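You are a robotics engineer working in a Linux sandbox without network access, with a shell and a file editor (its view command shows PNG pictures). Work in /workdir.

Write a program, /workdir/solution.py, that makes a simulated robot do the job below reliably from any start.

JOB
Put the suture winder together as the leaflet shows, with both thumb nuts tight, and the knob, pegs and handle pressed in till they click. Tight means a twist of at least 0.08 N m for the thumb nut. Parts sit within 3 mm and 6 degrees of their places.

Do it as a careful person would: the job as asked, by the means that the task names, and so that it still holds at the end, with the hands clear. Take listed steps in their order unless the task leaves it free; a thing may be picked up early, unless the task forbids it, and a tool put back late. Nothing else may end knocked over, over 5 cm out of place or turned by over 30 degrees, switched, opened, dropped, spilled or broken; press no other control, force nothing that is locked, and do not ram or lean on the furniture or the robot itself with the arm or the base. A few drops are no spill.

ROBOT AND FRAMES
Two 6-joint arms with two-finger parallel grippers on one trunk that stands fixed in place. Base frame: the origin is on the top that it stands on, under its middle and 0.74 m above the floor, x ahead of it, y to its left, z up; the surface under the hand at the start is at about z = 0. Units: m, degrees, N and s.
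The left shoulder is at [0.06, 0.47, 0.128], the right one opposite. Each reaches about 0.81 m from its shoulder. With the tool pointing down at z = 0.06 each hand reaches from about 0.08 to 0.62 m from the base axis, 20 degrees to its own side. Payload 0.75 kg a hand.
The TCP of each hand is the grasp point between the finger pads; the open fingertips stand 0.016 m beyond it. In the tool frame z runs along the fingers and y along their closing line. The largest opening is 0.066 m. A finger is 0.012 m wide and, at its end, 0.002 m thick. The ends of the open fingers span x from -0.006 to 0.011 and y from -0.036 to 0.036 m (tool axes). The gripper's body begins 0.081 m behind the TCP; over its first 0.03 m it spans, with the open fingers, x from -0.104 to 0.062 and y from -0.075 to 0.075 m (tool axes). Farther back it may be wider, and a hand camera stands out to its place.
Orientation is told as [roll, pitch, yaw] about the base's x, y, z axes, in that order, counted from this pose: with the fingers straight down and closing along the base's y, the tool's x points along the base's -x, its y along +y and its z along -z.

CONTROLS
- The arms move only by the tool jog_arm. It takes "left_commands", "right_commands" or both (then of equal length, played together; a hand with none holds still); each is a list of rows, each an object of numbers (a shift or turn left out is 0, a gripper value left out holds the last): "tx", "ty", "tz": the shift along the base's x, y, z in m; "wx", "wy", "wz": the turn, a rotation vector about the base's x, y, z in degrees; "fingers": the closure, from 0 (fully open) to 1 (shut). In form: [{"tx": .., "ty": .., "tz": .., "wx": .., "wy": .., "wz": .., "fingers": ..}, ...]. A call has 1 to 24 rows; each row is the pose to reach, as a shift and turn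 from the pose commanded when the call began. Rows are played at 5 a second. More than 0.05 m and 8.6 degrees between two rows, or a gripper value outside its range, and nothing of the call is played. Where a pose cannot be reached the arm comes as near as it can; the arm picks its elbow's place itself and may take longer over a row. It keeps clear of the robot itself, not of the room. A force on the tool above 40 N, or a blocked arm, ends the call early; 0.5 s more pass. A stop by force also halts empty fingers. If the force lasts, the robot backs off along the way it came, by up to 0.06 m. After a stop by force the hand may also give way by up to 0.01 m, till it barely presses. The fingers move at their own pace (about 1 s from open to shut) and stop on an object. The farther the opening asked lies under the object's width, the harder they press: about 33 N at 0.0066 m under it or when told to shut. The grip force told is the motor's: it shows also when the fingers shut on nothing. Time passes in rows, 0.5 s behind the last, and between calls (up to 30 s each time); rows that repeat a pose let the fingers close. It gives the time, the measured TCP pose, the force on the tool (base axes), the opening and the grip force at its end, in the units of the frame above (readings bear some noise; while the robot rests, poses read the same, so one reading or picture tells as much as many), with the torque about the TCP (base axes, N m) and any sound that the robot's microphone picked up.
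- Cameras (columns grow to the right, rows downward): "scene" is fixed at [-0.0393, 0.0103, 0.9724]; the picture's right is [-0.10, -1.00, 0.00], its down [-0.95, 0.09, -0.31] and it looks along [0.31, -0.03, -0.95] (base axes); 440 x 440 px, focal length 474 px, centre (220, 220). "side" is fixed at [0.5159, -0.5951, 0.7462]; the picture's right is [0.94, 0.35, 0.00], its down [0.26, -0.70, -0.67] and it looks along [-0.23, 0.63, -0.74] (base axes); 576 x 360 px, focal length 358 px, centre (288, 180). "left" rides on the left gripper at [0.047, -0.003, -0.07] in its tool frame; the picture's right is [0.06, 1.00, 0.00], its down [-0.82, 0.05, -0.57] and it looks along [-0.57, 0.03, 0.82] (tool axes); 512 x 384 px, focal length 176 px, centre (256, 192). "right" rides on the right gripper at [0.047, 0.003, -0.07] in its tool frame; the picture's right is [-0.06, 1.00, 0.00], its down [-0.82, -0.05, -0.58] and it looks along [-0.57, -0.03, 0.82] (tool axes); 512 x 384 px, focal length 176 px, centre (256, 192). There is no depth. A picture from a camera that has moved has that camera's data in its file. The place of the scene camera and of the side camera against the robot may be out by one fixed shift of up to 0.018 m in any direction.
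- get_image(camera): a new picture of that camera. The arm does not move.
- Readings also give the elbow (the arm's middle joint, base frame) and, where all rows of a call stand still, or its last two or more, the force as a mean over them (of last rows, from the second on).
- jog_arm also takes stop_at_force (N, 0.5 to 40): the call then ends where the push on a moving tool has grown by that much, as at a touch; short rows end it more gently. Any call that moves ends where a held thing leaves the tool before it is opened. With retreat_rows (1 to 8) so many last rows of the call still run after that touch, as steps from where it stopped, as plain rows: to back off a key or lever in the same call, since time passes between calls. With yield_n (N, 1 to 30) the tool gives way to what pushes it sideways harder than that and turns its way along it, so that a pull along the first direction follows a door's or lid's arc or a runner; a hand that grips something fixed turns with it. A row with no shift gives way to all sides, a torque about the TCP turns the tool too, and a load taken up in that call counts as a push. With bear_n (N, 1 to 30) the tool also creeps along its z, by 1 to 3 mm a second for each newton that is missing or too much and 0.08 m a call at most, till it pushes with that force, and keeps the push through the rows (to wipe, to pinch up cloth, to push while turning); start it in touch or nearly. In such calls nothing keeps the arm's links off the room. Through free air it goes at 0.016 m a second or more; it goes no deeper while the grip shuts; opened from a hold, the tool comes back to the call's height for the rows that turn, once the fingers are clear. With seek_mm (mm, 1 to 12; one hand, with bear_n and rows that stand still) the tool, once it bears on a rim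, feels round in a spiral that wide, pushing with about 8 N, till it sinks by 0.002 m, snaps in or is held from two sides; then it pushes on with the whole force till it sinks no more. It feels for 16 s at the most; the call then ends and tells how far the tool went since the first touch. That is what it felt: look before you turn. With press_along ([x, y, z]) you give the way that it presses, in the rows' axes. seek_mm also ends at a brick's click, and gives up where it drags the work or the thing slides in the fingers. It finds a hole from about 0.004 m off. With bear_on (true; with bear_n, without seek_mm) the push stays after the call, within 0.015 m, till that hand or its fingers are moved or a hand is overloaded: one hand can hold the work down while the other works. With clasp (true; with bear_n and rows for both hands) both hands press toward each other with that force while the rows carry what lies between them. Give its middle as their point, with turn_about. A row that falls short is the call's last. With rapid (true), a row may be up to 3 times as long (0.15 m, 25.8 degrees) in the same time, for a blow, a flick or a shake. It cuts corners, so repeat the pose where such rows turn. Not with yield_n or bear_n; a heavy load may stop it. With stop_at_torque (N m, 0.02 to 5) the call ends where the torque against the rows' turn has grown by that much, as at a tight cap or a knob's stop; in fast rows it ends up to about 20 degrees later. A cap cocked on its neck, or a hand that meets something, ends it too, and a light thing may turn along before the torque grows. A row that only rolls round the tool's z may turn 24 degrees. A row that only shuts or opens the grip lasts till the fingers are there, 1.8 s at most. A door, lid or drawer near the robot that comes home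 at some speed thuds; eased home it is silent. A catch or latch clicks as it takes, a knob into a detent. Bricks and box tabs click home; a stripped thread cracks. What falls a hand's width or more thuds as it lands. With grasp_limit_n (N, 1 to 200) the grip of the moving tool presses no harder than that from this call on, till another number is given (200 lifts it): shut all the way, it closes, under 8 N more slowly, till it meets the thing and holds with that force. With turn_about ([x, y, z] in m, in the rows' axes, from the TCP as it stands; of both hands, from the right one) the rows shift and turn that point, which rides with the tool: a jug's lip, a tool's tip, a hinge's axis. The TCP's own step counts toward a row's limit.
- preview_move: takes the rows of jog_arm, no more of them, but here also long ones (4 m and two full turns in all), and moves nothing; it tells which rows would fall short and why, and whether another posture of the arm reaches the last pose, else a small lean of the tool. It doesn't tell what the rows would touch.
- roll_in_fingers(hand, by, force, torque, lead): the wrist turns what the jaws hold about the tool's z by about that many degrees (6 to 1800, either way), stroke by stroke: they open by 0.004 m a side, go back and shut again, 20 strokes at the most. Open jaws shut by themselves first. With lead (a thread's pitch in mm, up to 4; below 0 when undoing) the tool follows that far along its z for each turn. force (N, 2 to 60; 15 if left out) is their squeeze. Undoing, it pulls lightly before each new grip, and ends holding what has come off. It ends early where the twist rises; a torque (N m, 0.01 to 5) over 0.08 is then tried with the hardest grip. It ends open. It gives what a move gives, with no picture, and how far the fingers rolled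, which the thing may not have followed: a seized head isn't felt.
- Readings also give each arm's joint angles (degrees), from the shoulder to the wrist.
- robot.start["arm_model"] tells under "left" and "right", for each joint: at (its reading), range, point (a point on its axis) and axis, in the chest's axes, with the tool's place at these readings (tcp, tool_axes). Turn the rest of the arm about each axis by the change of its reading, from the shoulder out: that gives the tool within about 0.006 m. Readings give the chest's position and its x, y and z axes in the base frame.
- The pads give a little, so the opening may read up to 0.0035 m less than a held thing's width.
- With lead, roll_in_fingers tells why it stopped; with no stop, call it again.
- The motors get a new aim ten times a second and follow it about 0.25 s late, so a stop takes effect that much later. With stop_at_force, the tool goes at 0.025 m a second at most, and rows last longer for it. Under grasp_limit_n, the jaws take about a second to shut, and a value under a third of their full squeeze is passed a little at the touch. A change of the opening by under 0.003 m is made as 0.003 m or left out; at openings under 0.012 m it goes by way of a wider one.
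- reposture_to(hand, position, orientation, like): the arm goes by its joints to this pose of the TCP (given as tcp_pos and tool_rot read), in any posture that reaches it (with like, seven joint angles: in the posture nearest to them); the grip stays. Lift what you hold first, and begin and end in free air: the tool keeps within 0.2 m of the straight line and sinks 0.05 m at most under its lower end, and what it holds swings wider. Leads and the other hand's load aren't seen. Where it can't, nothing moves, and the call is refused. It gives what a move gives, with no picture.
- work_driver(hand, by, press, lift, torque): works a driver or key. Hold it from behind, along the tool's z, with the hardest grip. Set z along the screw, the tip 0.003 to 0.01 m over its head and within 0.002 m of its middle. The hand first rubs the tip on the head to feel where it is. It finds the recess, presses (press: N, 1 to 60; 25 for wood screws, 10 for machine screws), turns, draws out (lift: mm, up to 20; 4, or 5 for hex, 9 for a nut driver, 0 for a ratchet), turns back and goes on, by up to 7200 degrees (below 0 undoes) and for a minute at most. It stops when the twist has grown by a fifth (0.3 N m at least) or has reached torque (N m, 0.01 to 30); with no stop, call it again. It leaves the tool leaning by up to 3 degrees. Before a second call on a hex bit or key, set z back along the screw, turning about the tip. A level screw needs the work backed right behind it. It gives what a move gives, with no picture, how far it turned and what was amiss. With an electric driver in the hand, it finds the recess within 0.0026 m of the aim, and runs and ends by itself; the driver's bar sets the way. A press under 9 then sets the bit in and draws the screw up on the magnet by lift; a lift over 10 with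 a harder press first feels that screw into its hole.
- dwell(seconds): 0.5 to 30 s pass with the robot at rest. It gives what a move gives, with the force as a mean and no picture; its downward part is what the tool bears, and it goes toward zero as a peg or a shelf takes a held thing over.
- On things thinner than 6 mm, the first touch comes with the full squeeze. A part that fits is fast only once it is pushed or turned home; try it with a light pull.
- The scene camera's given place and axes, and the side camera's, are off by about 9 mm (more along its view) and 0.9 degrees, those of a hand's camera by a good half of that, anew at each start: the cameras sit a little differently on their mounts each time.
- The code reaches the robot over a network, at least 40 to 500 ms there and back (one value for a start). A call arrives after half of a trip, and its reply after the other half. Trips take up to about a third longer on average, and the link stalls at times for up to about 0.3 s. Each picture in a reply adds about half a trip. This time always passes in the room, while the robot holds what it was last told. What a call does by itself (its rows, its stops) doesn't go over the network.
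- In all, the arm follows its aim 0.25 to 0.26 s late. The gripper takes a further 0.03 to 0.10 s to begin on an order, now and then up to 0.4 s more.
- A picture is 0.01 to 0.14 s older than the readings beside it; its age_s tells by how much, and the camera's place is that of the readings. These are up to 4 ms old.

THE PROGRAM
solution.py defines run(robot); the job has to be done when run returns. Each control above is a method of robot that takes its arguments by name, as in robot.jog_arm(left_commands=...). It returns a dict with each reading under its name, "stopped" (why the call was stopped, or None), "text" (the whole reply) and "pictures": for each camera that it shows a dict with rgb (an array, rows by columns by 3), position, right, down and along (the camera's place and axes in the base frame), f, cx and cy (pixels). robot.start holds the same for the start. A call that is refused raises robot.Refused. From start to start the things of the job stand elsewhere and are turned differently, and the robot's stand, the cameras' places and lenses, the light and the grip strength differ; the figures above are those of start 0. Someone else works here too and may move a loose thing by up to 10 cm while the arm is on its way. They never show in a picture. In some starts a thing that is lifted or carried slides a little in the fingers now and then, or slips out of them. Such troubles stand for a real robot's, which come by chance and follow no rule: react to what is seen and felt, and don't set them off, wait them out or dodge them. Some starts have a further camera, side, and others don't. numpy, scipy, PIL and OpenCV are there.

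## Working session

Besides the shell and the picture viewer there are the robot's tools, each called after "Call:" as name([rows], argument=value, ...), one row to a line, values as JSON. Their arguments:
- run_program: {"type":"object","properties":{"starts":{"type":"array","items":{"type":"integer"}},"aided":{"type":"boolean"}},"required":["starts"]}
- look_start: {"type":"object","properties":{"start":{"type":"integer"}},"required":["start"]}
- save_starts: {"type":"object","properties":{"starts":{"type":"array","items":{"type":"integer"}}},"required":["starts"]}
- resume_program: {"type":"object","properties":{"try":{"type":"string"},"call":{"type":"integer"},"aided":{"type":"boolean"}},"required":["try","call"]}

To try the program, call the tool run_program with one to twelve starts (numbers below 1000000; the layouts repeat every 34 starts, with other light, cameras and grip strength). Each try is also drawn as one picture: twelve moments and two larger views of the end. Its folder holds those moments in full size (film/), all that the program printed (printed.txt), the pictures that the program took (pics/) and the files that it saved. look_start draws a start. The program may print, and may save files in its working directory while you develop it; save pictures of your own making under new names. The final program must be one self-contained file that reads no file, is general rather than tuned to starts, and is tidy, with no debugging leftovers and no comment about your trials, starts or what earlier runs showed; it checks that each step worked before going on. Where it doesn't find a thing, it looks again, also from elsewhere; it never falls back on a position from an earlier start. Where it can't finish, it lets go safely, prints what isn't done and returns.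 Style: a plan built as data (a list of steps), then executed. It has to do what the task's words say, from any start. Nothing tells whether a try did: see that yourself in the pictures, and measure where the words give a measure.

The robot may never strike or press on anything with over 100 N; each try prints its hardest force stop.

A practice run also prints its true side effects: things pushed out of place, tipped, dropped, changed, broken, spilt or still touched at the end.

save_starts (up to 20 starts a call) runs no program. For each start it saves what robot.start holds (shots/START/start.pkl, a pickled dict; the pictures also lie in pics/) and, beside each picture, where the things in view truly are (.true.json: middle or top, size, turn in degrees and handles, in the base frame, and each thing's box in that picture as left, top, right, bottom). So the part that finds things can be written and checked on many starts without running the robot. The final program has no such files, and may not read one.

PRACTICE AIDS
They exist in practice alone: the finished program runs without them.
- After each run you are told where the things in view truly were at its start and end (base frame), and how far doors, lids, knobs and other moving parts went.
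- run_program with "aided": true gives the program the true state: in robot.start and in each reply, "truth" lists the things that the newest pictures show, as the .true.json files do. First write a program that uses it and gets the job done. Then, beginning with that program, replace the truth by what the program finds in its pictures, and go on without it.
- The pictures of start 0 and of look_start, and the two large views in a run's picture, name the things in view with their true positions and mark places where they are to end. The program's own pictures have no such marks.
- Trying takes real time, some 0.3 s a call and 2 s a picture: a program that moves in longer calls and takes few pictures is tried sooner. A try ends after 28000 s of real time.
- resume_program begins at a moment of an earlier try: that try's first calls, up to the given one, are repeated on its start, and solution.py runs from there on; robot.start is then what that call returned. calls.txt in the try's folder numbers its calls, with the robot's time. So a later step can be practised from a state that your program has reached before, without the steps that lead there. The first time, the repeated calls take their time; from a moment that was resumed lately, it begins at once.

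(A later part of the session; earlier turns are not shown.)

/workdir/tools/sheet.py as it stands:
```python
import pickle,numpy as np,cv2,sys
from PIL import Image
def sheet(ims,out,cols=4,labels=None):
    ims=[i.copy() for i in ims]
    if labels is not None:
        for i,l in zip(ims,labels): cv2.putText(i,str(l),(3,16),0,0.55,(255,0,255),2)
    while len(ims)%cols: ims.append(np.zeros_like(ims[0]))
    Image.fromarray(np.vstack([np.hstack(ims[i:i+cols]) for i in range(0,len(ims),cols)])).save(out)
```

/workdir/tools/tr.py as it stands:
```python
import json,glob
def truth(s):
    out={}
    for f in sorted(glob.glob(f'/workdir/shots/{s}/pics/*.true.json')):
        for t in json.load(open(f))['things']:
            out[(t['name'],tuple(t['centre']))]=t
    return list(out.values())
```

```bash
cd /workdir && cat src/h2_find.py src/h3_eyes.py
```

```text
# ---------------------------------------------------------------- finding things

def spins(step, full=360):
    return pose(rotation=rz(np.radians(np.arange(0, full, step))))


@dataclass
class Look:
    """A thing's most telling patch: its paint, radius and middle (mm); and the tilts at which the thing can rest,
    the usual one first, each with the span of turns on the table that look different; and the turn after which
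    it looks nearly the same."""
    paint: str
    size: float
    anchor: tuple
    tilts: dict
    twin: float = 360


LOOKS = {
    "base": Look("blue", 100, (0, 0, 14), {0: 360}, 180),
    "leaflet": Look("blue", 30, (80, -71, 44), {0: 360}),
    "rest": Look("wood", 85, (0, 0, 10), {0: 360}, 90),
    "block": Look("wood", 35, (0, 0, 14), {0: 180}),
    "reel": Look("black", 30, (0, 0, 10.5), {90: 180, 0: 1}),
    "axle": Look("black", 11, (0, 0, 61), {80.8: 360, 180: 1}),
    "knob": Look("red", 11, (0, 0, 9), {90: 360, 0: 1, 180: 1}, 180),
    "roller": Look("white", 12, (0, 0, 10), {0: 1, 90: 180}),
    "winding wheel": Look("white", 41, (0, 0, 10), {0: 1}),
    "crank wheel": Look("red", 36, (0, 0, 10), {0: 1}),
    "nut": Look("brass", 11, (0, 0, 6), {0: 1, 90: 180}),
    "peg": Look("steel", 10, (0, 0, 31), {90: 180}),
    "handle": Look("black", 11, (0, 0, 28), {90: 360}, 180),
}


@functools.cache
def resting(kind, tilt=None):
    """The pose in which a thing rests at a tilt, with its patch over the origin."""
    tilt = next(iter(LOOKS[kind].tilts)) if tilt is None else tilt
    rotation = ry(tilt * DEG)
    lowest = (SHAPES[kind].skin(0.002)[0] @ rotation[2]).min() if tilt else 0
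    return pose(-np.r_[(rotation @ LOOKS[kind].anchor)[:2] * MM, lowest], rotation)


NESTS = {
    "reel": ("rest", [at_mm(-10.5, 40, 54.5, ry(90 * DEG))]),
    "axle": ("rest", [at_mm(9, -50, 21.8, ry(-90 * DEG))]),
    "knob": ("rest", [at_mm(40.2, -48.8, 21.5, ry(90 * DEG))]),
    "peg": ("block", [at_mm(x, 0, 7) for x in BLOCK_HOLES]),
}
KEY_HOLES = {"winding wheel": np.array([(-PEG_CIRCLE, 0, 13), (PEG_CIRCLE, 0, 13)]) * MM,
             "crank wheel": np.array([(HANDLE_CIRCLE, 0, 13)]) * MM}


def likeness(hues, paint):
    """How likely hues are for a paint, with room for odd ones."""
    return (1 + misfit(hues, paint) / 6) ** -4.5 / PAINT_SPREAD.prod(1)[paint]


class Scan:
    """A picture set against all that is expected in it, to find what isn't."""

    def __init__(self, shot, bodies):
        self.shot, self.picture, self.eye = shot, shot.picture, shot.frame()
        self.view, self.hues = inverse(self.eye), hue(shot.picture.smooth)
        pixels = np.mgrid[1:self.picture.size[1]:3, 1:self.picture.size[0]:3][::-1].transpose(1, 2, 0)
        self.rays = self.picture.rays(pixels)
        self.depth, self.paint = np.full(pixels.shape[:2], np.inf), np.full(pixels.shape[:2], PAINT["any"])
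        self.expect(bodies)

    def expect(self, bodies):
        depth, paint = (found.reshape(self.depth.shape) for found in cast(bodies, self.rays.reshape(-1, 3)))
        self.paint, self.depth = np.where(depth < self.depth, paint, self.paint), np.minimum(depth, self.depth)

    def at(self, points, margin=0.004):
        """For points in the robot's axes: whether they can be seen, their hues, and the paint expected there."""
        seen = points @ self.view[:3, :3].T + self.view[:3, 3]
        pixels = self.picture.project(seen)
        column, row = np.moveaxis((pixels + 0.5).clip(0, self.picture.size - 1).astype(int), -1, 0)
        behind, depth = self.paint[row // 3, column // 3], self.depth[row // 3, column // 3]
        visible = (seen[..., 2] > 0.02) & self.picture.inside(pixels, 1) & (seen[..., 2] < depth + margin)
        return visible & (behind != PAINT["mask"]), self.hues[row, column], behind

    def chances(self, points, paints, margin=0.004):
        """The chances that points show the paints, what is expected behind them, or something else; 0 if hidden."""
        visible, hues, behind = self.at(points, margin)
        chances = np.array([likeness(hues, paints), likeness(hues, behind) + 0.3 * likeness(hues, PAINT["table"]),
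                            0.5 * likeness(hues, PAINT["any"])])
        return chances * (visible / chances.sum(0))

    def template(self, shape, frame):
        """Points on the face that a shape shows, their paints, and points just outside its outline."""
        local = self.view @ frame
        corners = self.picture.project(carry(local, shape.skin(shape.radius / 4)[0]))
        low, high = (corner.clip(-60, self.picture.size + 60) for corner in (corners.min(0), corners.max(0)))
        step = max(np.sqrt((high - low).prod() / 300), 0.8)
        pixels = np.stack(np.meshgrid(*(np.arange(a - 2.5 * step, b + 3 * step, step) for a, b in zip(low, high))), -1)
        rays = self.picture.rays(pixels)
        depth, paint = (a.reshape(rays.shape[:2]) for a in cast([(shape, local)], rays.reshape(-1, 3)))
        depth = np.minimum(depth, 9.0)
        near, far = (cv2.erode(depth, np.ones((size, size))) for size in (3, 5))
        inside, halo = (depth < 9) & (paint != PAINT["mask"]), (far < 9) & (near == 9)
        return (carry(self.eye, rays[inside] * depth[inside, None]), paint[inside],
                carry(self.eye, rays[halo] * far[halo, None]))

    def agreement(self, template, moves, lonely):
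        """How well a template, moved in each of some ways, agrees with the picture, and how much of it is seen.

        `lonely` is how much it counts that its surroundings look as expected.
        """
        points, paints, halo = template
        if len(points) < 6 or len(halo) < 6:
            return np.zeros((2, len(moves)))
        own, usual, odd = self.chances(carry(moves, points), paints).mean(-1)
        more, _, clutter = self.chances(carry(moves, halo), np.bincount(paints).argmax()).mean(-1)
        return np.array([own - lonely * (more + clutter), own + usual + odd])


class Finder:
    """Searches some pictures for things."""

    CELL = 0.005

    def __init__(self, world, shots, things):
        self.world, self.sought = world, list(things)
        self.scans = [Scan(shot, world.bodies(shot, things)) for shot in shots]
        self.grid = np.mgrid[tuple(slice(*span, self.CELL) for span in Obstacles.WALLS.T)].transpose(1, 2, 0)
        self.heights = np.zeros(self.grid.shape[:2])
        self.usable = np.min([norm_of(self.grid - shoulder[:2]) for shoulder in SHOULDERS.values()], 0) < 0.75
        for x, y, radius in [(0, 0, 0.05)] + [(x, y, 0.085) for x, y, _ in SHOULDERS.values()]:
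            self.usable &= norm_of(self.grid - (x, y)) > radius
        for x, y, _ in SHOULDERS.values():
            self.usable &= norm_of(self.grid - (x - 0.12, y)) > 0.06
        for thing in world.known():
            if thing not in things and not isinstance(thing.parent, Arm):
                self.pile(thing)

    def cells(self, points):
        return tuple(((points[..., :2] - self.grid[0, 0]) / self.CELL + 0.5).astype(int)
                     .clip(0, np.array(self.heights.shape) - 1).T)

    def pile(self, thing):
        if thing.kind == "leaflet":
            local = carry(inverse(thing.frame()), np.dstack([self.grid, 0 * self.heights]))
            self.usable &= (abs(local[..., :2]) > thing.shape.high[:2]).any(-1)
        else:
            points = thing.points()
            np.maximum.at(self.heights, self.cells(points), points[:, 2])

    def seeds(self, kind, count):
        """Spots where the pictures agree on a patch of the thing's paint and size."""
        look, votes = LOOKS[kind], np.zeros((2, *self.heights.shape))
        points = np.dstack([self.grid, self.heights + carry(resting(kind), np.array(look.anchor) * MM)[2]])
        for scan in self.scans:
            chances = scan.chances(points, PAINT[look.paint], 0.01)
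            votes += np.array([chances[0], chances.sum(0)]) / norm_of(points - scan.eye[:3, 3]).clip(0.15)
        votes, size = self.usable * votes[0] / (votes[1] + 1), 0.5 * look.size * MM / self.CELL
        merit = cv2.GaussianBlur(votes, (0, 0), size) - cv2.GaussianBlur(votes, (0, 0), 2.2 * size)
        for _ in range(count):
            best = np.unravel_index(merit.argmax(), merit.shape)
            if merit[best] < 0.015:
                return
            merit[norm_of(self.grid - self.grid[best]) < 2 * look.size * MM] = 0
            yield np.r_[self.grid[best], self.heights[best]]

    def views(self, shape, frame, count):
        """The scans that show the most of a shape."""
        points = carry(frame, shape.skin(shape.radius / 2)[0])
        merits = [scan.at(points)[0].mean() ** 2 / (norm(points.mean(0) - scan.eye[:3, 3]) + 0.1)
                  for scan in self.scans]
        return [self.scans[k] for k in np.argsort(merits)[::-1][:count] if merits[k] > 0.1]

    def climb(self, kind, frame, scans, reach, swing):
        """Shifts and turns a pose on the table to where it agrees best with the scans; gives its score too."""
        templates = [scan.template(SHAPES[kind], frame) for scan in scans]
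        middle = pose(carry(frame, np.array(LOOKS[kind].anchor) * MM))
        steps = np.array(list(itertools.product((0, -1, 1), (0, -1, 1), (0, -1, 1) if swing else (0,))))
        move, lonely = np.zeros(3), np.interp(SHAPES[kind].radius, (0.06, 0.12, 0.25), (1.5, 0.8, 0.2))
        for scale in (0.6, 0.4, 0.25, 0.12):
            tries = move + scale * steps * [reach, reach, swing]
            moves = middle @ pose(tries * [1, 1, 0], rz(tries[:, 2])) @ inverse(middle)
            total, seen = sum(scan.agreement(template, moves, lonely) for scan, template in zip(scans, templates))
            scores = total / (0.7 * seen + 0.3 * len(scans))
            move, score, best = tries[scores.argmax()], scores.max(), moves[scores.argmax()]
        return score, best @ frame

    def tried(self, kind, frames):
        """Scores of poses as they are, give or take a little."""
        return [self.climb(kind, frame, scans, 0.005, 0) for frame in frames
                if (scans := self.views(SHAPES[kind], frame, 4))]

    def anywhere(self, kind):
        """Scored poses in which a thing may lie about."""
        look, shape, rough, found = LOOKS[kind], SHAPES[kind], [], []
        for spot in self.seeds(kind, 4):
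            for order, (tilt, span) in enumerate(look.tilts.items()):
                for frame in pose(spot) @ spins(30, span) @ resting(kind, tilt):
                    scans, swing = self.views(shape, frame, 4), (span > 1) * 15 * DEG
                    if scans:
                        score, frame = self.climb(kind, frame, scans[:2], 0.7 * look.size * MM, swing)
                        rough.append((score - 0.1 * bool(order), 0.1 * bool(order), frame, scans, swing))
        for _, handicap, frame, scans, swing in sorted(rough, key=lambda entry: -entry[0]):
            if len(found) < 4 and all(norm(difference(frame, other) / np.repeat([shape.radius, 0.8], 3)) > 0.7
                                      for _, other in found):
                for share in (1, 0.4):
                    score, frame = self.climb(kind, frame, scans, 0.4 * share * look.size * MM, share * swing)
                found.append((score - handicap, frame))
        return found

    def merit(self, thing, score, frame):
        """Adds to a pose's score how well its edges fit, and how well the parts that nest in the thing do."""
        scans, doubt = self.views(thing.shape, frame, 3), spread_of(2 + thing.shape.radius / MM / 20, 3)
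        fits = [fit(scan.picture, thing.shape, scan.view @ frame, doubt, self.world.bodies(scan.shot, self.sought))
                for scan in scans]
        guests = {other.kind for other in self.sought if NESTS.get(other.kind, ("",))[0] == thing.name}
        nested = [max(score, 0) for kind in guests for score, _ in self.tried(kind, frame @ np.array(NESTS[kind][1]))]
        return score + np.mean([found.plain_share if found else 0 for found in fits] or 0) + 0.5 * sum(nested)

    def keyed(self, thing, frame, scans):
        """The wheel turned so that its holes lie on the dark spots."""
        frames, darkness = frame @ spins(3), 0
        for scan in scans:
            visible, hues, _ = scan.at(carry(frames, KEY_HOLES[thing.kind]))
            if visible.any():
                contrast = (np.median(hues[visible, 0]) - hues[..., 0]) * visible
                darkness = darkness + contrast.sum(1) / norm(frame[:3, 3] - scan.eye[:3, 3])
        return frames[np.argmax(sum(np.roll(darkness, k) for k in range(-2, 3)))]

    def choose(self, thing, places):
        """The best pose for a thing, at one of some likely places or else anywhere; None if none will do."""
        look, enough = LOOKS[thing.kind], 0.65 if thing.kind == "peg" else 1.2
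        taken = [other.middle() for other in self.world.known() if other.kind == thing.kind and other not in self.sought]

        def rated(scored, bonus=0.0):
            return [(self.merit(thing, score, frame) + bonus, frame) for score, frame in scored
                    if score > -0.3 and all(norm(carry(frame, thing.shape.middle) - spot) > 0.012 for spot in taken)]

        found = rated(self.tried(thing.kind, places), 0.3)
        if max([merit for merit, _ in found], default=0) < enough:
            found += rated(self.anywhere(thing.kind))
        log("find", thing.name, len(self.scans), str([(round(float(score), 2), (carry(f, thing.shape.middle) / MM).round().astype(int).tolist()) for score, f in sorted(found, key=lambda e: -e[0])[:3]]).replace(" ", ""))
        merit, frame = max(found, key=lambda entry: entry[0], default=(0, None))
        if merit < min(enough, 0.8):
            return None
        if look.twin < 360 and carry(frame, thing.shape.middle)[2] < thing.shape.radius + 0.002:
            pivot = pose(carry(frame, np.array(look.anchor) * MM))
            found = rated(self.tried(thing.kind, pivot @ spins(look.twin) @ inverse(pivot) @ frame))
            log("  twins", [round(float(m), 2) for m, _ in found])
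            frame = max(found, key=lambda entry: entry[0], default=(0, frame))[1]
        return frame

    def find(self, thing, places=()):
        """Looks for a thing, first where it was, at the given places and in its nests; believes it if it is there."""
        host, nests = NESTS.get(thing.kind, ("base", []))
        nests = [self.world.things[host].frame() @ nest for nest in nests]
        frame = self.choose(thing, [thing.frame()] * thing.known + list(places) + nests)
        if frame is None:
            return False
        self.sought.remove(thing)
        scans = self.views(thing.shape, frame, 4)
        slack = 2 + thing.shape.radius / MM / 20
        thing.put(None, frame, spread_of((slack, slack, 0.3), (0.1, 0.1, 4)))
        self.refine(thing, scans)
        if thing.kind in KEY_HOLES:
            thing.put(None, self.keyed(thing, thing.frame(), scans), spread_of((1, 1, 0.3), (0.1, 0.1, 4)))
            self.refine(thing, scans[:2])
        self.pile(thing)
        for scan in self.scans:
            scan.expect([(thing.shape, scan.view @ thing.frame())])
        return True

    def refine(self, thing, scans):
        for scan in scans:
            self.world.measure(scan.shot, thing)

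    def calibrate(self):
        """Learns the arms' errors and the cameras' mounts from how the base looks in each picture."""
        world, base = self.world, self.world.things["base"]
        scans, guesses = self.views(base.shape, base.frame(), len(self.scans)), []
        for scan in scans:
            frame = base.frame()
            for reach, swing in ((0.06, 10 * DEG), (0.02, 4 * DEG)):
                _, frame = self.climb("base", frame, [scan], reach, swing)
            guesses.append(scan.view @ frame)
        for _ in range(2):
            for arm in world.arms.values():
                arm.forget()
            base.put(None, base.frame(), spread_of((30, 30, 0.1), (0.05, 0.05, 5)))
            for scan in self.scans:
                world.measure_fingers(scan.shot)
            found = [world.measure(scan.shot, base, 0.6, scan.shot.frame() @ guess) for scan, guess in zip(scans, guesses)]
            guesses = [one.frame if one else inverse(scan.shot.frame()) @ base.frame() for one, scan in zip(found, scans)]
        log("calibrate", [(s.shot.arm.hand[0], f and round(float(f.share), 2)) for s, f in zip(scans, found)])
        return {scan.shot.arm for scan, one in zip(scans, found) if one}


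# ---------------------------------------------------------------- looking about

# Points on the left half of the table (x, y) and the way the camera faces there; the right arm mirrors them.
SWEEPS = (((0.52, 0.27, 0), (0.3, 0.27, 0), (0.08, 0.25, 0), (0.15, 0.02, -90), (0.42, 0.02, -90)),
          ((0.45, 0.42, 60), (0.3, 0.1, 180), (0.0, 0.2, -150), (-0.17, 0.3, -130), (-0.15, 0.1, -120)))
BASE_VIEWS = ((-90, 0), (0, 30), (170, 15), (60, 30))
SURVEY_RANGE, BASE_RANGE, CLOSE_RANGE = 0.42, 0.25, 0.16


class Eyes:
    def __init__(self, world):
        self.world, self.things, self.arms = world, world.things, list(world.arms.values())

    def view(self, arm, point, distance, facing=None, lean=15):
        """A list with the picture of a point from some distance; empty if the arm can't get there."""
        facing = None if facing is None else facing * SIDES[arm.hand] * DEG
        posture = self.world.viewpoint(arm, point, distance, facing, lean * DEG)
        if posture is None:
            return []
        try:
            self.world.bring(arm, posture, FULL_OPENING)
        except Trouble as trouble:
            print(f"Skipping a view: {trouble}.")
            return []
        return [self.world.shoot(arm)]

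    def sweep(self, spots):
        return [shot for arm in self.arms for x, y, facing in spots
                for shot in self.view(arm, np.array([x, y * SIDES[arm.hand], 0]), SURVEY_RANGE, facing, 0)]

    def close_view(self, point, distance=CLOSE_RANGE, **options):
        for arm in sorted(self.arms, key=lambda arm: norm(point - SHOULDERS[arm.hand])):
            if shots := self.view(arm, point, distance, **options):
                return shots
        return []

    def search(self, shots, names):
        """Looks for things in some pictures; gives the names of those that aren't there."""
        finder = Finder(self.world, shots, [self.things[name] for name in names])
        return [name for name in names if not finder.find(self.things[name])]

    def look_round(self):
        """Finds the base, calibrates both arms on it, and finds everything else."""
        world, base = self.world, self.things["base"]
        for arm in self.arms:
            tool = arm.frame()
            arm.take_aim(backward(arm.hand, shifted(tool, max(0.33 - tool[2, 3], 0) * EZ)))
        shots, sweeps = self.sweep(SWEEPS[0]), list(SWEEPS[1:])

        def insist(names):
            while (names := self.search(shots, names)) and sweeps:
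                shots.extend(self.sweep(sweeps.pop()))
            return names

        if insist(["base"]):
            raise Trouble("the base is nowhere to be seen")
        Finder(world, shots, [base]).calibrate()
        insist(["leaflet"])
        shots += [shot for arm in self.arms for facing, lean in BASE_VIEWS
                  for shot in self.view(arm, base.middle(), BASE_RANGE, facing, lean)]
        if len(Finder(world, shots, [base]).calibrate()) < len(self.arms):
            raise Trouble("the hand cameras can't make out the base")
        for name in insist([name for name in THINGS if name != "base"]):
            print(f"The {name} hasn't been seen yet.")

    def glance(self, arm):
        """Takes a picture and checks the calibration on the landmarks in it; gives those that are in place too."""
        shot = self.world.shoot(arm)
        landmarks = [self.things[name] for name in LANDMARKS if self.things[name].known]
        return shot, [thing for thing in landmarks if self.world.measure(shot, thing)]

    def moved(self, shot):
        """Names of the large things that fill a good part of a picture and don't lie on its edges."""
        names = []
        for thing in (self.things[name] for name in (*LANDMARKS, "leaflet") if self.things[name].known):
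            found = self.world.measure(shot, thing, 0)
            if found and found.points > 80 and found.share < 0.3:
                names.append(thing.name)
        return names

    def locate(self, thing, places=()):
        """Makes sure where a thing is: looks closely where it was, then round that spot, then all over."""
        def spot():
            return thing.middle().clip(None, [1, 1, 0.07])

        wider = [lambda: [shot for arm in self.arms for shot in self.view(arm, spot(), 0.3, lean=0)] * thing.known,
                 lambda: self.close_view(spot(), 0.22, facing=-90, lean=30) + self.close_view(spot(), 0.22, facing=90, lean=30)]
        wider += [functools.partial(self.sweep, spots) for spots in SWEEPS]
        shots = []
        for _ in range(4):
            if thing.known:
                aimed = spot()
                shots = shots + self.close_view(aimed)
                for shot in shots[-1:]:
                    self.search([shot], self.moved(shot)) if self.moved(shot) else None
                if Finder(self.world, shots[-1:], [thing]).find(thing, places):
                    if norm(spot() - aimed) < 0.05:
                        return
                    continue
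            while wider:
                shots += wider.pop(0)()
                if Finder(self.world, shots, [thing]).find(thing, places):
                    break
            else:
                break
        raise Trouble(f"the {thing.name} is nowhere to be seen")
```

```bash
cd /workdir && cat src/j_skill.py dev/lib.py dev/harness.py
```

```text
# ---------------------------------------------------------------- taking and leaving parts

HOVER = 0.014
AT_REST = spread_of((1, 1, 0.3), (0.3, 0.3, 1.5))
IN_FINGERS = spread_of((0.7, 0.1, 0.7), (0.3, 2, 0.5))
REVERSIBLE = ("roller", "nut", "peg")


def nearest_turn(kind, frame, wanted):
    """Of the poses in which the part looks as at frame, the one that is turned least against `wanted`."""
    relative = frame[:3, :3].T @ wanted[:3, :3]
    angle = np.arctan2(relative[1, 0] - relative[0, 1], relative[0, 0] + relative[1, 1])
    step = 2 * np.pi / len(TURNS[kind]) if len(TURNS[kind]) < 3 else 1e-6
    return frame @ pose(rotation=rz(step * np.round(angle / step)))


class Hands:
    def __init__(self, world):
        self.world, self.things, self.arms, self.eyes = world, world.things, list(world.arms.values()), Eyes(world)

    def site(self, thing, frame, slack, away=None):
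        obstacles = {arm: self.world.obstacles(arm, [thing], PARKED[self.world.other(arm).hand]) for arm in self.arms}
        return Site(thing.kind, frame, obstacles, slack, away)

    def glance(self, arm):
        """Takes a picture and checks how the part lies in the fingers; gives the landmarks seen in place too."""
        shot, landmarks = self.eyes.glance(arm)
        if arm.held:
            found = self.world.track(shot, arm.held, IN_FINGERS)
            log("   in hand", found and round(found.share, 2), difference(arm.held.local, self.planned) / U6, [t.name for t in landmarks])
        return shot, landmarks

    def reach(self, thing, stance, frame=None):
        """Brings the open fingers from where they hover to round a part, looking twice on the way."""
        arm, grip = stance.arm, stance.grip
        host = self.things.get(NESTS.get(thing.kind, ("",))[0])
        for share in (0.35, 0):
            shot, landmarks = self.glance(arm)
            found = self.world.track(shot, thing, AT_REST)
            log("   reach", found and round(found.share, 2), [t.name for t in landmarks])
            if not found and not (thing.kind == "peg" and host in landmarks) and not (frame and landmarks):
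                raise Trouble(f"the {thing.name} isn't where it was seen")
            tool = nearest_turn(thing.kind, frame() if frame else thing.frame(), stance.tool @ grip.hold) @ inverse(grip.hold)
            arm.slide(shifted(tool, share * stance.away), 0.01, 0.002 if share == 0 else np.inf)

    def close(self, thing, stance):
        arm = stance.arm
        arm.set_fingers(0)
        log("   closed", arm.opening / MM, arm.reply[arm.hand + "_finger_force"])
        if not -4 * MM < arm.opening - stance.grip.width < 1.5 * MM:
            raise Trouble(f"the fingers didn't shut squarely on the {thing.name}")

    def take(self, thing, stance):
        arm, grip = stance.arm, stance.grip
        self.world.bring(arm, stance.hover(), min(grip.width + 14 * MM, FULL_OPENING))
        self.reach(thing, stance)
        self.close(thing, stance)
        local = inverse(arm.frame()) @ nearest_turn(thing.kind, thing.frame(), arm.frame() @ grip.hold)
        hold = shifted(grip.hold, (local[:3, 3] - grip.hold[:3, 3]) * [1, 0, 1])
        thing.put(arm, arm.frame() @ hold, spread_of((1, 0.3, 1), (1.5, 3, 1.5)))
        arm.held, arm.held_width = thing, grip.width
        self.planned = grip.hold  # dev

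    def pick_up(self, thing, stance):
        self.take(thing, stance)
        stance.arm.slide(shifted(stance.arm.frame(), 0.035 * EZ), 0.008)
        self.glance(stance.arm)

    def stance_at(self, site, thing):
        """How the arm that holds a part can bring it to a site, as it now lies in the fingers."""
        arm = thing.parent
        if arm not in site.obstacles:
            return Stance(arm, None, None, None, np.inf)
        return site.best(arm, Grip(thing.local, arm.held_width))

    def tool_for(self, thing, frame):
        return nearest_turn(thing.kind, frame, thing.frame()) @ inverse(thing.local)

    def back_off(self, arm):
        """Opens the fingers a little and draws them back."""
        if arm.held:
            arm.release()
        arm.set_fingers(min(arm.opening + 9 * MM, FULL_OPENING))
        tool = arm.frame()
        ways = [shifted(tool, length * way) for length in (0.04, 0.025) for way in (-tool[:3, 2], EZ)]
        arm.slide(next((goal for goal in ways if leeway(backward(arm.hand, goal)) > 0), ways[-1]), 0.01)

    def perches(self, thing):
        """Sites on free parts of the table where a part can be left and taken anew."""
        points = np.vstack([other.points()[::7, :2] for other in self.world.known() if other is not thing])
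        rim = ConvexHull(np.vstack([points, [shoulder[:2] for shoulder in SHOULDERS.values()]])).equations
        spots = np.mgrid[0.1:0.6:0.015, -0.4:0.4:0.015].reshape(2, -1).T
        room = np.min([cKDTree(points).query(spots)[0], norm_of(spots) - 0.06,
                       -(spots @ rim[:, :2].T + rim[:, 2]).max(1) + 0.02], 0) - thing.shape.radius
        reach = np.max([norm_of(spots - shoulder[:2]) for shoulder in SHOULDERS.values()], 0)
        merit = np.where(room > 0.015, room.clip(0, 0.07) - 0.2 * reach, -np.inf)
        lies = resting(thing.kind)
        lies = shifted(lies, -carry(lies, thing.shape.middle) * [1, 1, 0])
        obstacles = self.site(thing, lies, 0).obstacles
        for _ in range(8):
            if np.isinf(merit.max()):
                return
            spot = spots[merit.argmax()]
            merit[norm_of(spots - spot) < 0.08] = -np.inf
            for spin in spins(30 if lies[2, 2] < 0.5 else 60 if thing.kind in KEY_HOLES else 360):
                yield Site(thing.kind, pose((*spot, 0)) @ spin @ lies, obstacles, 6 * MM, 0.04 * EZ)

    def put_down(self, thing, target=None):
        """Leaves the held part on the table, if need be so that it can be taken to a target from there."""
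        cost, stance = np.inf, None
        for perch in self.perches(thing):
            there = self.stance_at(perch, thing)
            if there.cost < cost:
                total = there.cost + (min(best_carry(perch, target, cost - there.cost)[0], 50) if target else 0)
                if total < cost:
                    cost, stance = total, there
        log("   put down", cost)
        if stance is None:
            raise Trouble(f"there is no place to put the {thing.name} down")
        arm, frame = stance.arm, stance.tool @ stance.grip.hold
        self.world.bring(arm, stance.hover())
        self.glance(arm)
        tool = self.tool_for(thing, frame)
        arm.slide(shifted(tool, 0.008 * EZ), 0.01)
        arm.slide(shifted(tool, -0.002 * EZ), 0.004, learn=False)
        frame = nearest_turn(thing.kind, frame, thing.frame())
        self.back_off(arm)
        thing.put(None, frame, ON_TABLE)

    def first_stance(self, thing, target):
        """How to take a part for a target, and whether it must be left on the table and taken anew on the way."""
        frames = [thing.frame()]
        if thing.kind in REVERSIBLE and frames[0][2, 2] < 0.5:
            frames.append(frames[0] @ pose(2 * thing.shape.middle, rx(np.pi)))
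        best = (np.inf, None, False, None)
        for frame in frames:
            source = self.site(thing, frame, 7 * MM)
            cost, first, _ = best_carry(source, target)
            best = min(best, (cost, first, False, frame), key=lambda entry: entry[0])
            for perch in self.perches(thing) if best[0] > 3.5 else []:
                there, first, _ = best_carry(source, perch, best[0] - 2.5)
                if first:
                    cost = there + 2.5 + best_carry(perch, target, best[0] - 2.5 - there)[0]
                    best = min(best, (cost, first, True, frame), key=lambda entry: entry[0])
        cost, first, detour, frame = best
        log("   plan", cost, first and first.arm.hand, "detour" * detour)
        if first is None:
            raise Trouble(f"no hand can take the {thing.name} where it lies")
        if frame is not frames[0]:
            thing.put(None, frame, AT_REST)
        return first, detour

    def fetch(self, thing, target):
        """Takes a part and gives the stance in which it comes to the target."""
        for _ in range(4):
            detour = False
            if not isinstance(thing.parent, Arm):
                first, detour = self.first_stance(thing, target)
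                self.pick_up(thing, first)
            last = self.stance_at(target, thing)
            if last.cost < (3 if detour else 12):
                return last
            self.put_down(thing, target)
            self.eyes.locate(thing)
        raise Trouble(f"no hand can bring the {thing.name} to its place")


# ---------------------------------------------------------------- fitting parts

@dataclass(frozen=True, eq=False)
class Seat:
    """Where a part belongs, in the axes of the thing that takes it; its way there from the first touch; and how
    much of that way is left when it has slid as far as it goes without force."""
    host: str
    frame: np.ndarray
    stroke: np.ndarray
    left: float


def seat(host, place, stroke, left=0.0, rotation=np.eye(3)):
    return Seat(host, at_mm(*place, rotation), np.array(stroke) * MM, left * MM)


SEATS = {
    "reel": seat("base", (CHEEKS[0] - 10.5, CHEEKS[1], 60), (0, 0, -65), 1, ry(90 * DEG)),
    "axle": seat("base", (CHEEKS[0] - CHEEK_FACE + 53, *CHEEKS[1:]), (53, 0, 0), 0, ry(-90 * DEG)),
    "knob": seat("base", (CHEEKS[0] + CHEEK_FACE + 0.9, *CHEEKS[1:]), (-15, 0, 0), 2.5, ry(90 * DEG)),
    "roller": seat("base", (*POST, 52), (0, 0, -26), 1),
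    "winding wheel": seat("base", (*STUDS[0], 18), (0, 0, -39.7), 1),
    "crank wheel": seat("base", (*STUDS[1], 18), (0, 0, -39.7), 1),
    "first nut": seat("base", (*STUDS[0], 46), (0, 0, -11.7), 6.5),
    "second nut": seat("base", (*STUDS[1], 46), (0, 0, -11.7), 6.5),
    "handle": seat("crank wheel", (HANDLE_CIRCLE, 0, 1.5), (0, 0, -11.5), 3),
    "first peg": seat("winding wheel", (PEG_CIRCLE, 0, 1), (0, 0, -12), 3),
    "second peg": seat("winding wheel", (-PEG_CIRCLE, 0, 1), (0, 0, -12), 3),
}
TRIES = 7
PITCH, TIGHT = 1.0, 0.13


class Fitter(Hands):
    def home(self, thing):
        """A part's place and its stroke, in the robot's axes."""
        host = self.things[SEATS[thing.name].host].frame()
        return host @ SEATS[thing.name].frame, host[:3, :3] @ SEATS[thing.name].stroke

    def home_site(self, thing):
        frame, stroke = self.home(thing)
        return self.site(thing, frame, 2.5 * MM, -stroke - HOVER * unit(stroke))

    def progress(self, thing):
        """How far a part is short of its place along the stroke, and how far its leading end is off to the side."""
        frame, stroke = self.home(thing)
        off = frame[:3, 3] - thing.frame()[:3, 3]
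        short = off @ unit(stroke)
        return short, norm(off - short * unit(stroke))

    def engaged(self, thing):
        (frame, stroke), (short, aside) = self.home(thing), self.progress(thing)
        lean = angle_between(frame[:3, 2], thing.frame()[:3, 2])
        return -0.006 < short < norm(stroke) - 0.002 and aside < 0.0045 and min(lean, np.pi - lean) < 12 * DEG

    def seated(self, thing):
        frame, seat = self.home(thing)[0], SEATS[thing.name]
        twist = norm(difference(nearest_turn(thing.kind, frame, thing.frame()), thing.frame())[3:])
        log("   seated?", np.array(self.progress(thing)) / MM, twist / DEG)
        return (self.engaged(thing) and self.progress(thing)[0] < seat.left + 0.0045
                and (thing.kind not in KEY_HOLES or twist < 5 * DEG))

    def fix(self, thing):
        """Takes a part to be in its place for good."""
        frame = self.home(thing)[0]
        if thing.kind in KEY_HOLES:
            frame = pose(frame[:3, 3], rz(heading(thing.frame()[:3, 0])))
        thing.put(self.things[SEATS[thing.name].host], frame, spread_of(0.3, (0.2, 0.2, 2)))

    def clicks(self):
        return sum(arm.clicks for arm in self.arms)

    def line_up(self, thing):
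        arm, host = thing.parent, self.things[SEATS[thing.name].host]
        for gap in (0.007, 0.002):
            shot, landmarks = self.glance(arm)
            if host.name != "base":
                landmarks += [self.world.track(shot, host, spread_of(0.1, (0.05, 0.05, 2))) and self.things["base"]]
            if self.things["base"] not in landmarks and "base" in self.eyes.moved(shot):
                raise Trouble("the base isn't where it was seen")
            frame, stroke = self.home(thing)
            arm.slide(shifted(self.tool_for(thing, frame), -stroke - gap * unit(stroke)), 0.005,
                      0.0015 if gap < 0.005 else np.inf)

    def feed(self, thing, last_tool):
        """Slides the held part along its stroke as far as it goes without force; False if it sticks before."""
        arm, way, left = thing.parent, unit(self.home(thing)[1]), SEATS[thing.name].left
        short = self.progress(thing)[0]
        while short > left + 0.0007:
            goal = max(short - 0.005, left - 0.0015)
            arm.slide(shifted(last_tool, -goal * way), 0.0025, learn=False)
            before, short = short, self.progress(thing)[0]
            state(self, thing, "   feed")
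            if before - short < 0.25 * (before - goal):
                return short < left + 0.003
        return True

    def seek(self, thing, force):
        """Lets the hand feel round for the hole and push on."""
        arm = thing.parent
        reply = arm.act("jog_arm", bear_n=force, seek_mm=4, press_along=unit(self.home(thing)[1]).tolist(),
                        **{arm.hand + "_commands": [{"tx": 0}] * 2})
        said(reply); state(self, thing, "   seek")  # dev

    def slide_in(self, thing):
        arm, (frame, stroke) = thing.parent, self.home(thing)
        last_tool = shifted(arm.frame(), self.progress(thing)[0] * unit(stroke))
        if not self.engaged(thing):
            self.line_up(thing)
            last_tool = self.tool_for(thing, self.home(thing)[0])
        if not self.feed(thing, last_tool):
            self.seek(thing, 10)
            if not self.feed(thing, shifted(arm.frame(), self.progress(thing)[0] * unit(stroke))):
                raise Trouble(f"the {thing.name} sticks")

    def press(self, thing, backer=None):
        """Pushes the held part ever harder, against the backing hand if there is one, till it clicks."""
        way, point, heard = unit(self.home(thing)[1]), thing.middle(), self.clicks()
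        pushes = {thing.parent: way, backer: -way} if backer else {thing.parent: way}
        aims = {arm: arm.aim for arm in pushes}
        for force in range(4, 41, 4):
            goals = {arm: aims[arm] + arm.give(force * push, point) for arm, push in pushes.items()}
            reply = jog_together({arm: np.linspace(arm.aim, goal, 4)[[1, 2, 3, 3]] for arm, goal in goals.items()})
            state(self, thing, f"   press {force} {reply.get('heard', '')}")
            if self.clicks() > heard or reply["stopped"] or max(norm(arm.force) for arm in pushes) > 34:
                break
        jog_together({arm: np.linspace(arm.aim, arm.eased(), 3)[1:] for arm in pushes})

    def bracing(self, thing, backed):
        """The stance in which one hand backs a part, and the site at which the other presses the thing onto it."""
        head, source, options = self.site(backed, backed.frame(), 4 * MM), self.site(thing, thing.frame(), 7 * MM), []
        for arm in self.arms:
            other = self.world.other(arm)
            backs = sorted((head.best(other, grip) for grip in GRIPS[backed.kind]), key=lambda stance: stance.cost)
            for back in (back for back in backs[:4] if back.cost < np.inf):
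                target = self.home_site(thing)
                target.obstacles = {arm: self.world.obstacles(arm, [thing], backward(other.hand, back.tool))}
                cost = min(target.best(arm, grip).cost for grip in GRIPS[thing.kind]) + 4
                direct = self.stance_at(target, thing).cost if isinstance(thing.parent, Arm) else best_carry(source, target, cost)[0]
                options.append((back.cost + min(cost, direct), back, target))
        cost, back, target = min(options, key=lambda option: option[0], default=(np.inf, None, None))
        log("   bracing", cost, back and back.arm.hand)
        if cost == np.inf:
            raise Trouble(f"the hands can't get at both ends of the {backed.name}")
        return back, target

    def grasp_engaged(self, thing, target):
        """Takes hold of a part that is already on its way in."""
        here = Site(thing.kind, thing.frame(), target.obstacles, 4 * MM)
        first = best_carry(here, Site(thing.kind, target.frame, target.obstacles, 2.5 * MM, 0 * EZ))[1]
        if first is None:
            raise Trouble(f"no hand can get at the {thing.name}")
        self.take(thing, first)

    def attempt(self, thing, clicks, backed):
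        back, target = self.bracing(thing, backed) if backed else (None, self.home_site(thing))
        if self.engaged(thing) and not isinstance(thing.parent, Arm):
            self.grasp_engaged(thing, target)
        else:
            stance = self.fetch(thing, target)
            self.world.bring(stance.arm, stance.hover())
        arm = thing.parent
        if back:
            self.world.travel(back.arm, back.hover(), back.grip.width + 10 * MM)
            self.reach(backed, back, backed.frame)
            self.close(backed, back)
        heard = self.clicks()
        self.slide_in(thing)
        if clicks and self.clicks() == heard:
            self.press(thing, back and back.arm)
        if thing.kind in KEY_HOLES:
            self.glance(arm)
            turned = nearest_turn(thing.kind, self.home(thing)[0], thing.frame())
            arm.slide(pose(thing.frame()[:3, 3], turned[:3, :3]) @ inverse(thing.local), learn=False)
        self.back_off(arm)
        if back:
            self.back_off(back.arm)
        return self.world.track(self.glance(arm)[0], thing, AT_REST)

    def recover(self, thing):
        """Gets the hands clear after a mishap; a part that is still held stays in the hand."""
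        for arm in self.arms:
            if arm.held and self.progress(thing)[1] < 0.01:
                stroke = self.home(thing)[1]
                out = norm(stroke) + HOVER - self.progress(thing)[0]
                arm.slide(shifted(arm.frame(), -max(out, 0.002) * unit(stroke)), 0.005, learn=False)
            elif not arm.held and arm.frame()[2, 3] < 0.17:
                self.back_off(arm)

    def mount(self, name, clicks=False, backed=None):
        """Puts a part in its place, trying again after mishaps."""
        thing, heard, seen, mishap = self.things[name], self.clicks(), False, False
        for number in range(TRIES):
            try:
                if mishap:
                    mishap = False
                    self.recover(thing)
                    if isinstance(thing.parent, Arm) and number % 2 == 0:
                        self.put_down(thing)
                        self.eyes.locate(self.things["base"])
                clicked = clicks and self.clicks() > heard
                if not (seen or clicked or isinstance(thing.parent, Arm)):
                    frame, stroke = self.home(thing)
                    self.eyes.locate(thing, [shifted(frame, -share * stroke) for share in (0.1, 0.55)] * bool(number))
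                if clicked or (not clicks and not isinstance(thing.parent, Arm) and self.seated(thing)):
                    return self.fix(thing)
                seen = self.attempt(thing, clicks, self.things.get(backed)) and self.seated(thing)
            except Trouble as trouble:
                print(f"Mishap with the {name}: {trouble}.")
                seen, mishap = False, True
        raise Trouble(f"the {name} won't go into its place")

    def tighten(self, name):
        nut = self.things[name]
        rise = SEATS[name].left

        def frame():
            return shifted(self.home(nut)[0], rise * EZ)

        nut.put(nut.parent, frame(), AT_REST)
        site = self.site(nut, frame(), 6 * MM)
        stance = min((site.best(arm, SCREWING) for arm in self.arms), key=lambda stance: stance.cost)
        arm = stance.arm
        self.world.bring(arm, stance.hover(), 34 * MM)
        self.reach(nut, stance, frame)
        for _ in range(8):
            reply = arm.act("roll_in_fingers", hand=arm.hand, by=1800, lead=PITCH, torque=TIGHT)
            said(reply); self.world.shoot(arm); log(tru(self.world, name), carry(inverse(self.things["base"].frame()), arm.frame()[:3, 3]) / MM, turn_vector(arm.frame()[:3, :3] @ TOOL_DOWN) / DEG)  # dev
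            if reply["stopped"]:
                break
        self.back_off(arm)
        self.fix(nut)
import pickle,sys,time,glob,os
sys.path.insert(0,'/workdir/tools')
from sheet import sheet
from tr import truth
for f in sorted(glob.glob('/workdir/src/*.py'),key=lambda f:(lambda b:b[0]+(b[1] if b[1]!='_' else '0'))(os.path.basename(f))): exec(compile(open(f).read(),f,'exec'))
np.set_printoptions(precision=2,suppress=True,linewidth=200)
U6=np.array([MM]*3+[DEG]*3)
def rd(o,n): return pose(o[n+'_tcp_pos'],Rotation.from_euler('xyz',o[n+'_tool_rot'],degrees=True).as_matrix()@TOOL_DOWN)
def draw(p,bodies,z=2,crop=None,which=None,reach=3):
    im=cv2.resize(p.rgb.astype(np.uint8),None,fx=z,fy=z,interpolation=cv2.INTER_CUBIC)
    for sh,T in (which or bodies):
        if sh is SHAPES['table']: continue
        o=Outline(p,sh,T,bodies,reach)
        if not len(o.points): continue
        for u,n,ee in zip(o.pixels,o.normals,o.errors(np.zeros(len(o.points)))):
            c=(0,255,0) if abs(ee)<0.7 else (255,160,0) if abs(ee)<100 else (255,0,255)
            P=lambda u:tuple((((u+.5)*z-.5)*16).astype(int))
            if .7<abs(ee)<100: cv2.line(im,P(u),P(u-n*ee),c,1,cv2.LINE_AA,4)
            cv2.circle(im,P(u),14,c,-1,cv2.LINE_AA,4)
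    if crop is not None: im=im[crop[1]*z:crop[3]*z,crop[0]*z:crop[2]*z]
    return np.ascontiguousarray(im)
KIND={'winder base':'base','yellow line reel':'reel','reel axle':'axle','guide roller':'roller','winding wheel':'winding wheel','crank wheel':'crank wheel','axle knob':'knob','thumb nut':'nut','winding peg':'peg','crank handle':'handle','peg block':'block','leaflet':'leaflet','spool rest':'rest'}
def true_frames(TR):
    """start poses from a truth list -> {name: frame}"""
    out={};rest=[t for t in TR if t['name']=='spool rest']
    for t in TR:
        k=KIND[t['name']];R=rz(t['yaw']*DEG)
        if k in('reel','axle','knob'): R=rz(rest[0]['yaw']*DEG)@ry((-90 if k=='axle' else 90)*DEG)
        if k=='handle': R=R@rx(-90*DEG)
        T=pose(t['centre']-R@SHAPES[k].middle,R)
        if k in('base','rest','block','leaflet'): T=pose((*t['centre'][:2],0),R)
        out[[n for n in THINGS if THINGS[n]==k and n not in out][0]]=T
    return out
# dev only: call counting, state snapshots, truth seeding
class Proxy:
    def __init__(s,r,n=0): s.r=r;s.n=n;s.start=r.start;s.Refused=r.Refused;s.log=[];s.tag=''
    def __getattr__(s,k):
        f=getattr(s.r,k)
        def g(**a):
            s.n+=1;o=f(**a);s.last=o
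            s.log.append((s.n,s.tag,k,a,{x:y for x,y in o.items() if x not in('pictures',)}));return o
        return g
def get_state(w):
    nm=lambda p:None if p is None else getattr(p,'name',None) or p.hand
    return dict(n=w.robot.n,cov=w.belief.covariance.copy(),things={n:(t.known,nm(t.parent),t.local.copy(),{k:v for k,v in vars(t).items() if isinstance(v,(bool,int,float,str))}) for n,t in w.things.items()},
        arms={n:dict(err=a.errors.angles.copy(),play=a.play.angles.copy(),cam=a.camera.local.copy(),held=nm(a.held),rest={k:getattr(a,k) for k in('joints','aim','opening','told_mount','extra_lags','gains')}) for n,a in w.arms.items()})
def set_state(w,S):
    look={**w.things,**w.arms,None:None};w.belief.covariance=S['cov'].copy()
    for n,(k,p,l,x) in S['things'].items(): t=w.things[n];vars(t).update(x);t.known,t.parent,t.local=k,look[p],l.copy()
    for n,d in S['arms'].items():
        a=w.arms[n];a.errors.angles=d['err'].copy();a.play.angles=d['play'].copy();a.camera.local=d['cam'].copy();a.held=look[d['held']]
        for k,v in d['rest'].items(): setattr(a,k,v.copy() if hasattr(v,'copy') else v)
    w.robot.n=S['n']
def snap(w,tag):
    pickle.dump(get_state(w),open(f'state_{tag}.pkl','wb'));open('snaps.txt','a').write(f'{tag}@{w.robot.n} ')
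def resumed(robot,path,start):
    r=Proxy(robot);r.start=pickle.load(open(f'/workdir/shots/{start%34}/start.pkl','rb'));w=World(r);set_state(w,pickle.load(open(path,'rb')));return w
SHOTS=[]
_shoot=World.shoot
def shoot_logged(self,arm):
    sh=_shoot(self,arm)
    if isinstance(self.robot,Proxy): SHOTS.append((self.robot.tag,arm.hand,sh.picture.rgb.astype(np.uint8),sh.picture.told,sh.picture.f,get_state(self)))
    return sh
World.shoot=shoot_logged
def save_logs(w): pickle.dump(dict(shots=SHOTS,calls=w.robot.log),open('log.pkl','wb'))
def start_no(): return int(os.getcwd().split('start')[-1].split('_')[0])
def seed_truth(w,s):
    TF=true_frames(truth(s%34))
    for n,T in TF.items(): w.things[n].put(None,T,spread_of((.5,.5,.1),(.05,.05,.5)))
    if 'leaflet' not in TF: w.things['leaflet'].put(None,at_mm(-300,0,0,rz(90*DEG)),spread_of(1,1))
    B=w.things['block'].frame()
    if 'first peg' not in TF: w.things['first peg'].put(None,B@at_mm(0,0,7),spread_of(1,1))
    if 'second peg' not in TF:
        x=carry(inverse(B),w.things['first peg'].middle())[0]
        w.things['second peg'].put(None,B@at_mm(0 if abs(x)>.02 else -45,0,7),spread_of(1,1))
def old_shot(entry):
    """(world, shot) as they were when a logged picture was taken"""
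    tag,hand,rgb,told,f,S=entry;fk=Fake(0);w=World(Proxy(fk));set_state(w,S)
    data=dict(rgb=rgb,f=f,cx=256,cy=192,position=told[:3,3],right=told[:3,0],down=told[:3,1],along=told[:3,2])
    a=w.arms[hand];p=Picture(data);p.balance(a.gains);return w,Shot(a,p,a.joints,a.opening,w.robot_parts(a))
exec(open('/workdir/dev/fake.py').read())
def begin(robot):
    w=World(Proxy(robot))
    for a in w.arms.values(): a.take_aim(np.r_[a.joints[0],PARKED[a.hand][1:5],a.joints[5]])
    for a in w.arms.values(): w.park(a)
    seed_truth(w,start_no())
    for a in w.arms.values():
        sg=SIDES[a.hand]
        for k,(f,lean) in enumerate(((-90,0),(0,30),(170,15),(60,30))):
            q=w.viewpoint(a,w.things['base'].middle(),.25,f*sg*DEG,lean*DEG)
            if q is None: continue
            w.travel(a,q);sh=w.shoot(a);w.measure_fingers(sh);w.measure(sh,w.things['base'])
        w.park(a)
    return w
def brief(o,h):
    return '%s F%s op%.1f ff%.0f | %s'%((np.array(o[h+'_tcp_pos'])*1000).round(1),np.array(o.get(h+'_mean force',o[h+'_force'])).round(1),o[h+'_opening']*1000,o[h+'_finger_force'],o['stopped'])
def log(*a): print(' '.join(str(round(float(x),2) if isinstance(x,float) else x) for x in a).replace('np.float64',''))
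def state(h,t,tag=''):
    a=t.parent;s,o=h.progress(t);print(tag,'short %.1f off %.1f'%(s/MM,o/MM),'F',a.force.round(0),'op %.1f'%(a.opening/MM),a.reply['stopped'] or '')
def said(a):
    T=a['text'];print('   >>',' | '.join(l for l in T.split('\n') if not any(k in l[:24] for k in('left_','right_','chest','joints allow','stops so far')))[:520])
MOVES=[]
_follow=Arm.follow
def follow_logged(self,postures,pace=.04,opening=None,learn=True):
    j0,a0,x0=self.joints.copy(),self.aim.copy(),self.extra_lags.copy();want=np.atleast_2d(postures)-self.errors.angles-self.play.angles
    _follow(self,postures,pace,opening,learn)
    if learn: MOVES.append(dict(hand=self.hand,j0=j0,a0=a0,want=want,j1=self.joints.copy(),a1=self.aim.copy(),pace=pace,x0=x0,n=self.robot.n if isinstance(self.robot,Proxy) else 0))
Arm.follow=follow_logged
def save_logs(w): pickle.dump(dict(shots=SHOTS,calls=w.robot.log,moves=MOVES),open('log.pkl','wb'))

def tru(w,name):
    k=THINGS[name];T=[t for t in w.robot.last.get('truth',[]) if KIND[t['name']]==k]
    if not T: return None
    t=min(T,key=lambda t:norm(np.array(t['centre'])-w.things[name].middle()));return carry(inverse(w.things['base'].frame()),t['centre'])/MM,t.get('yaw')
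```

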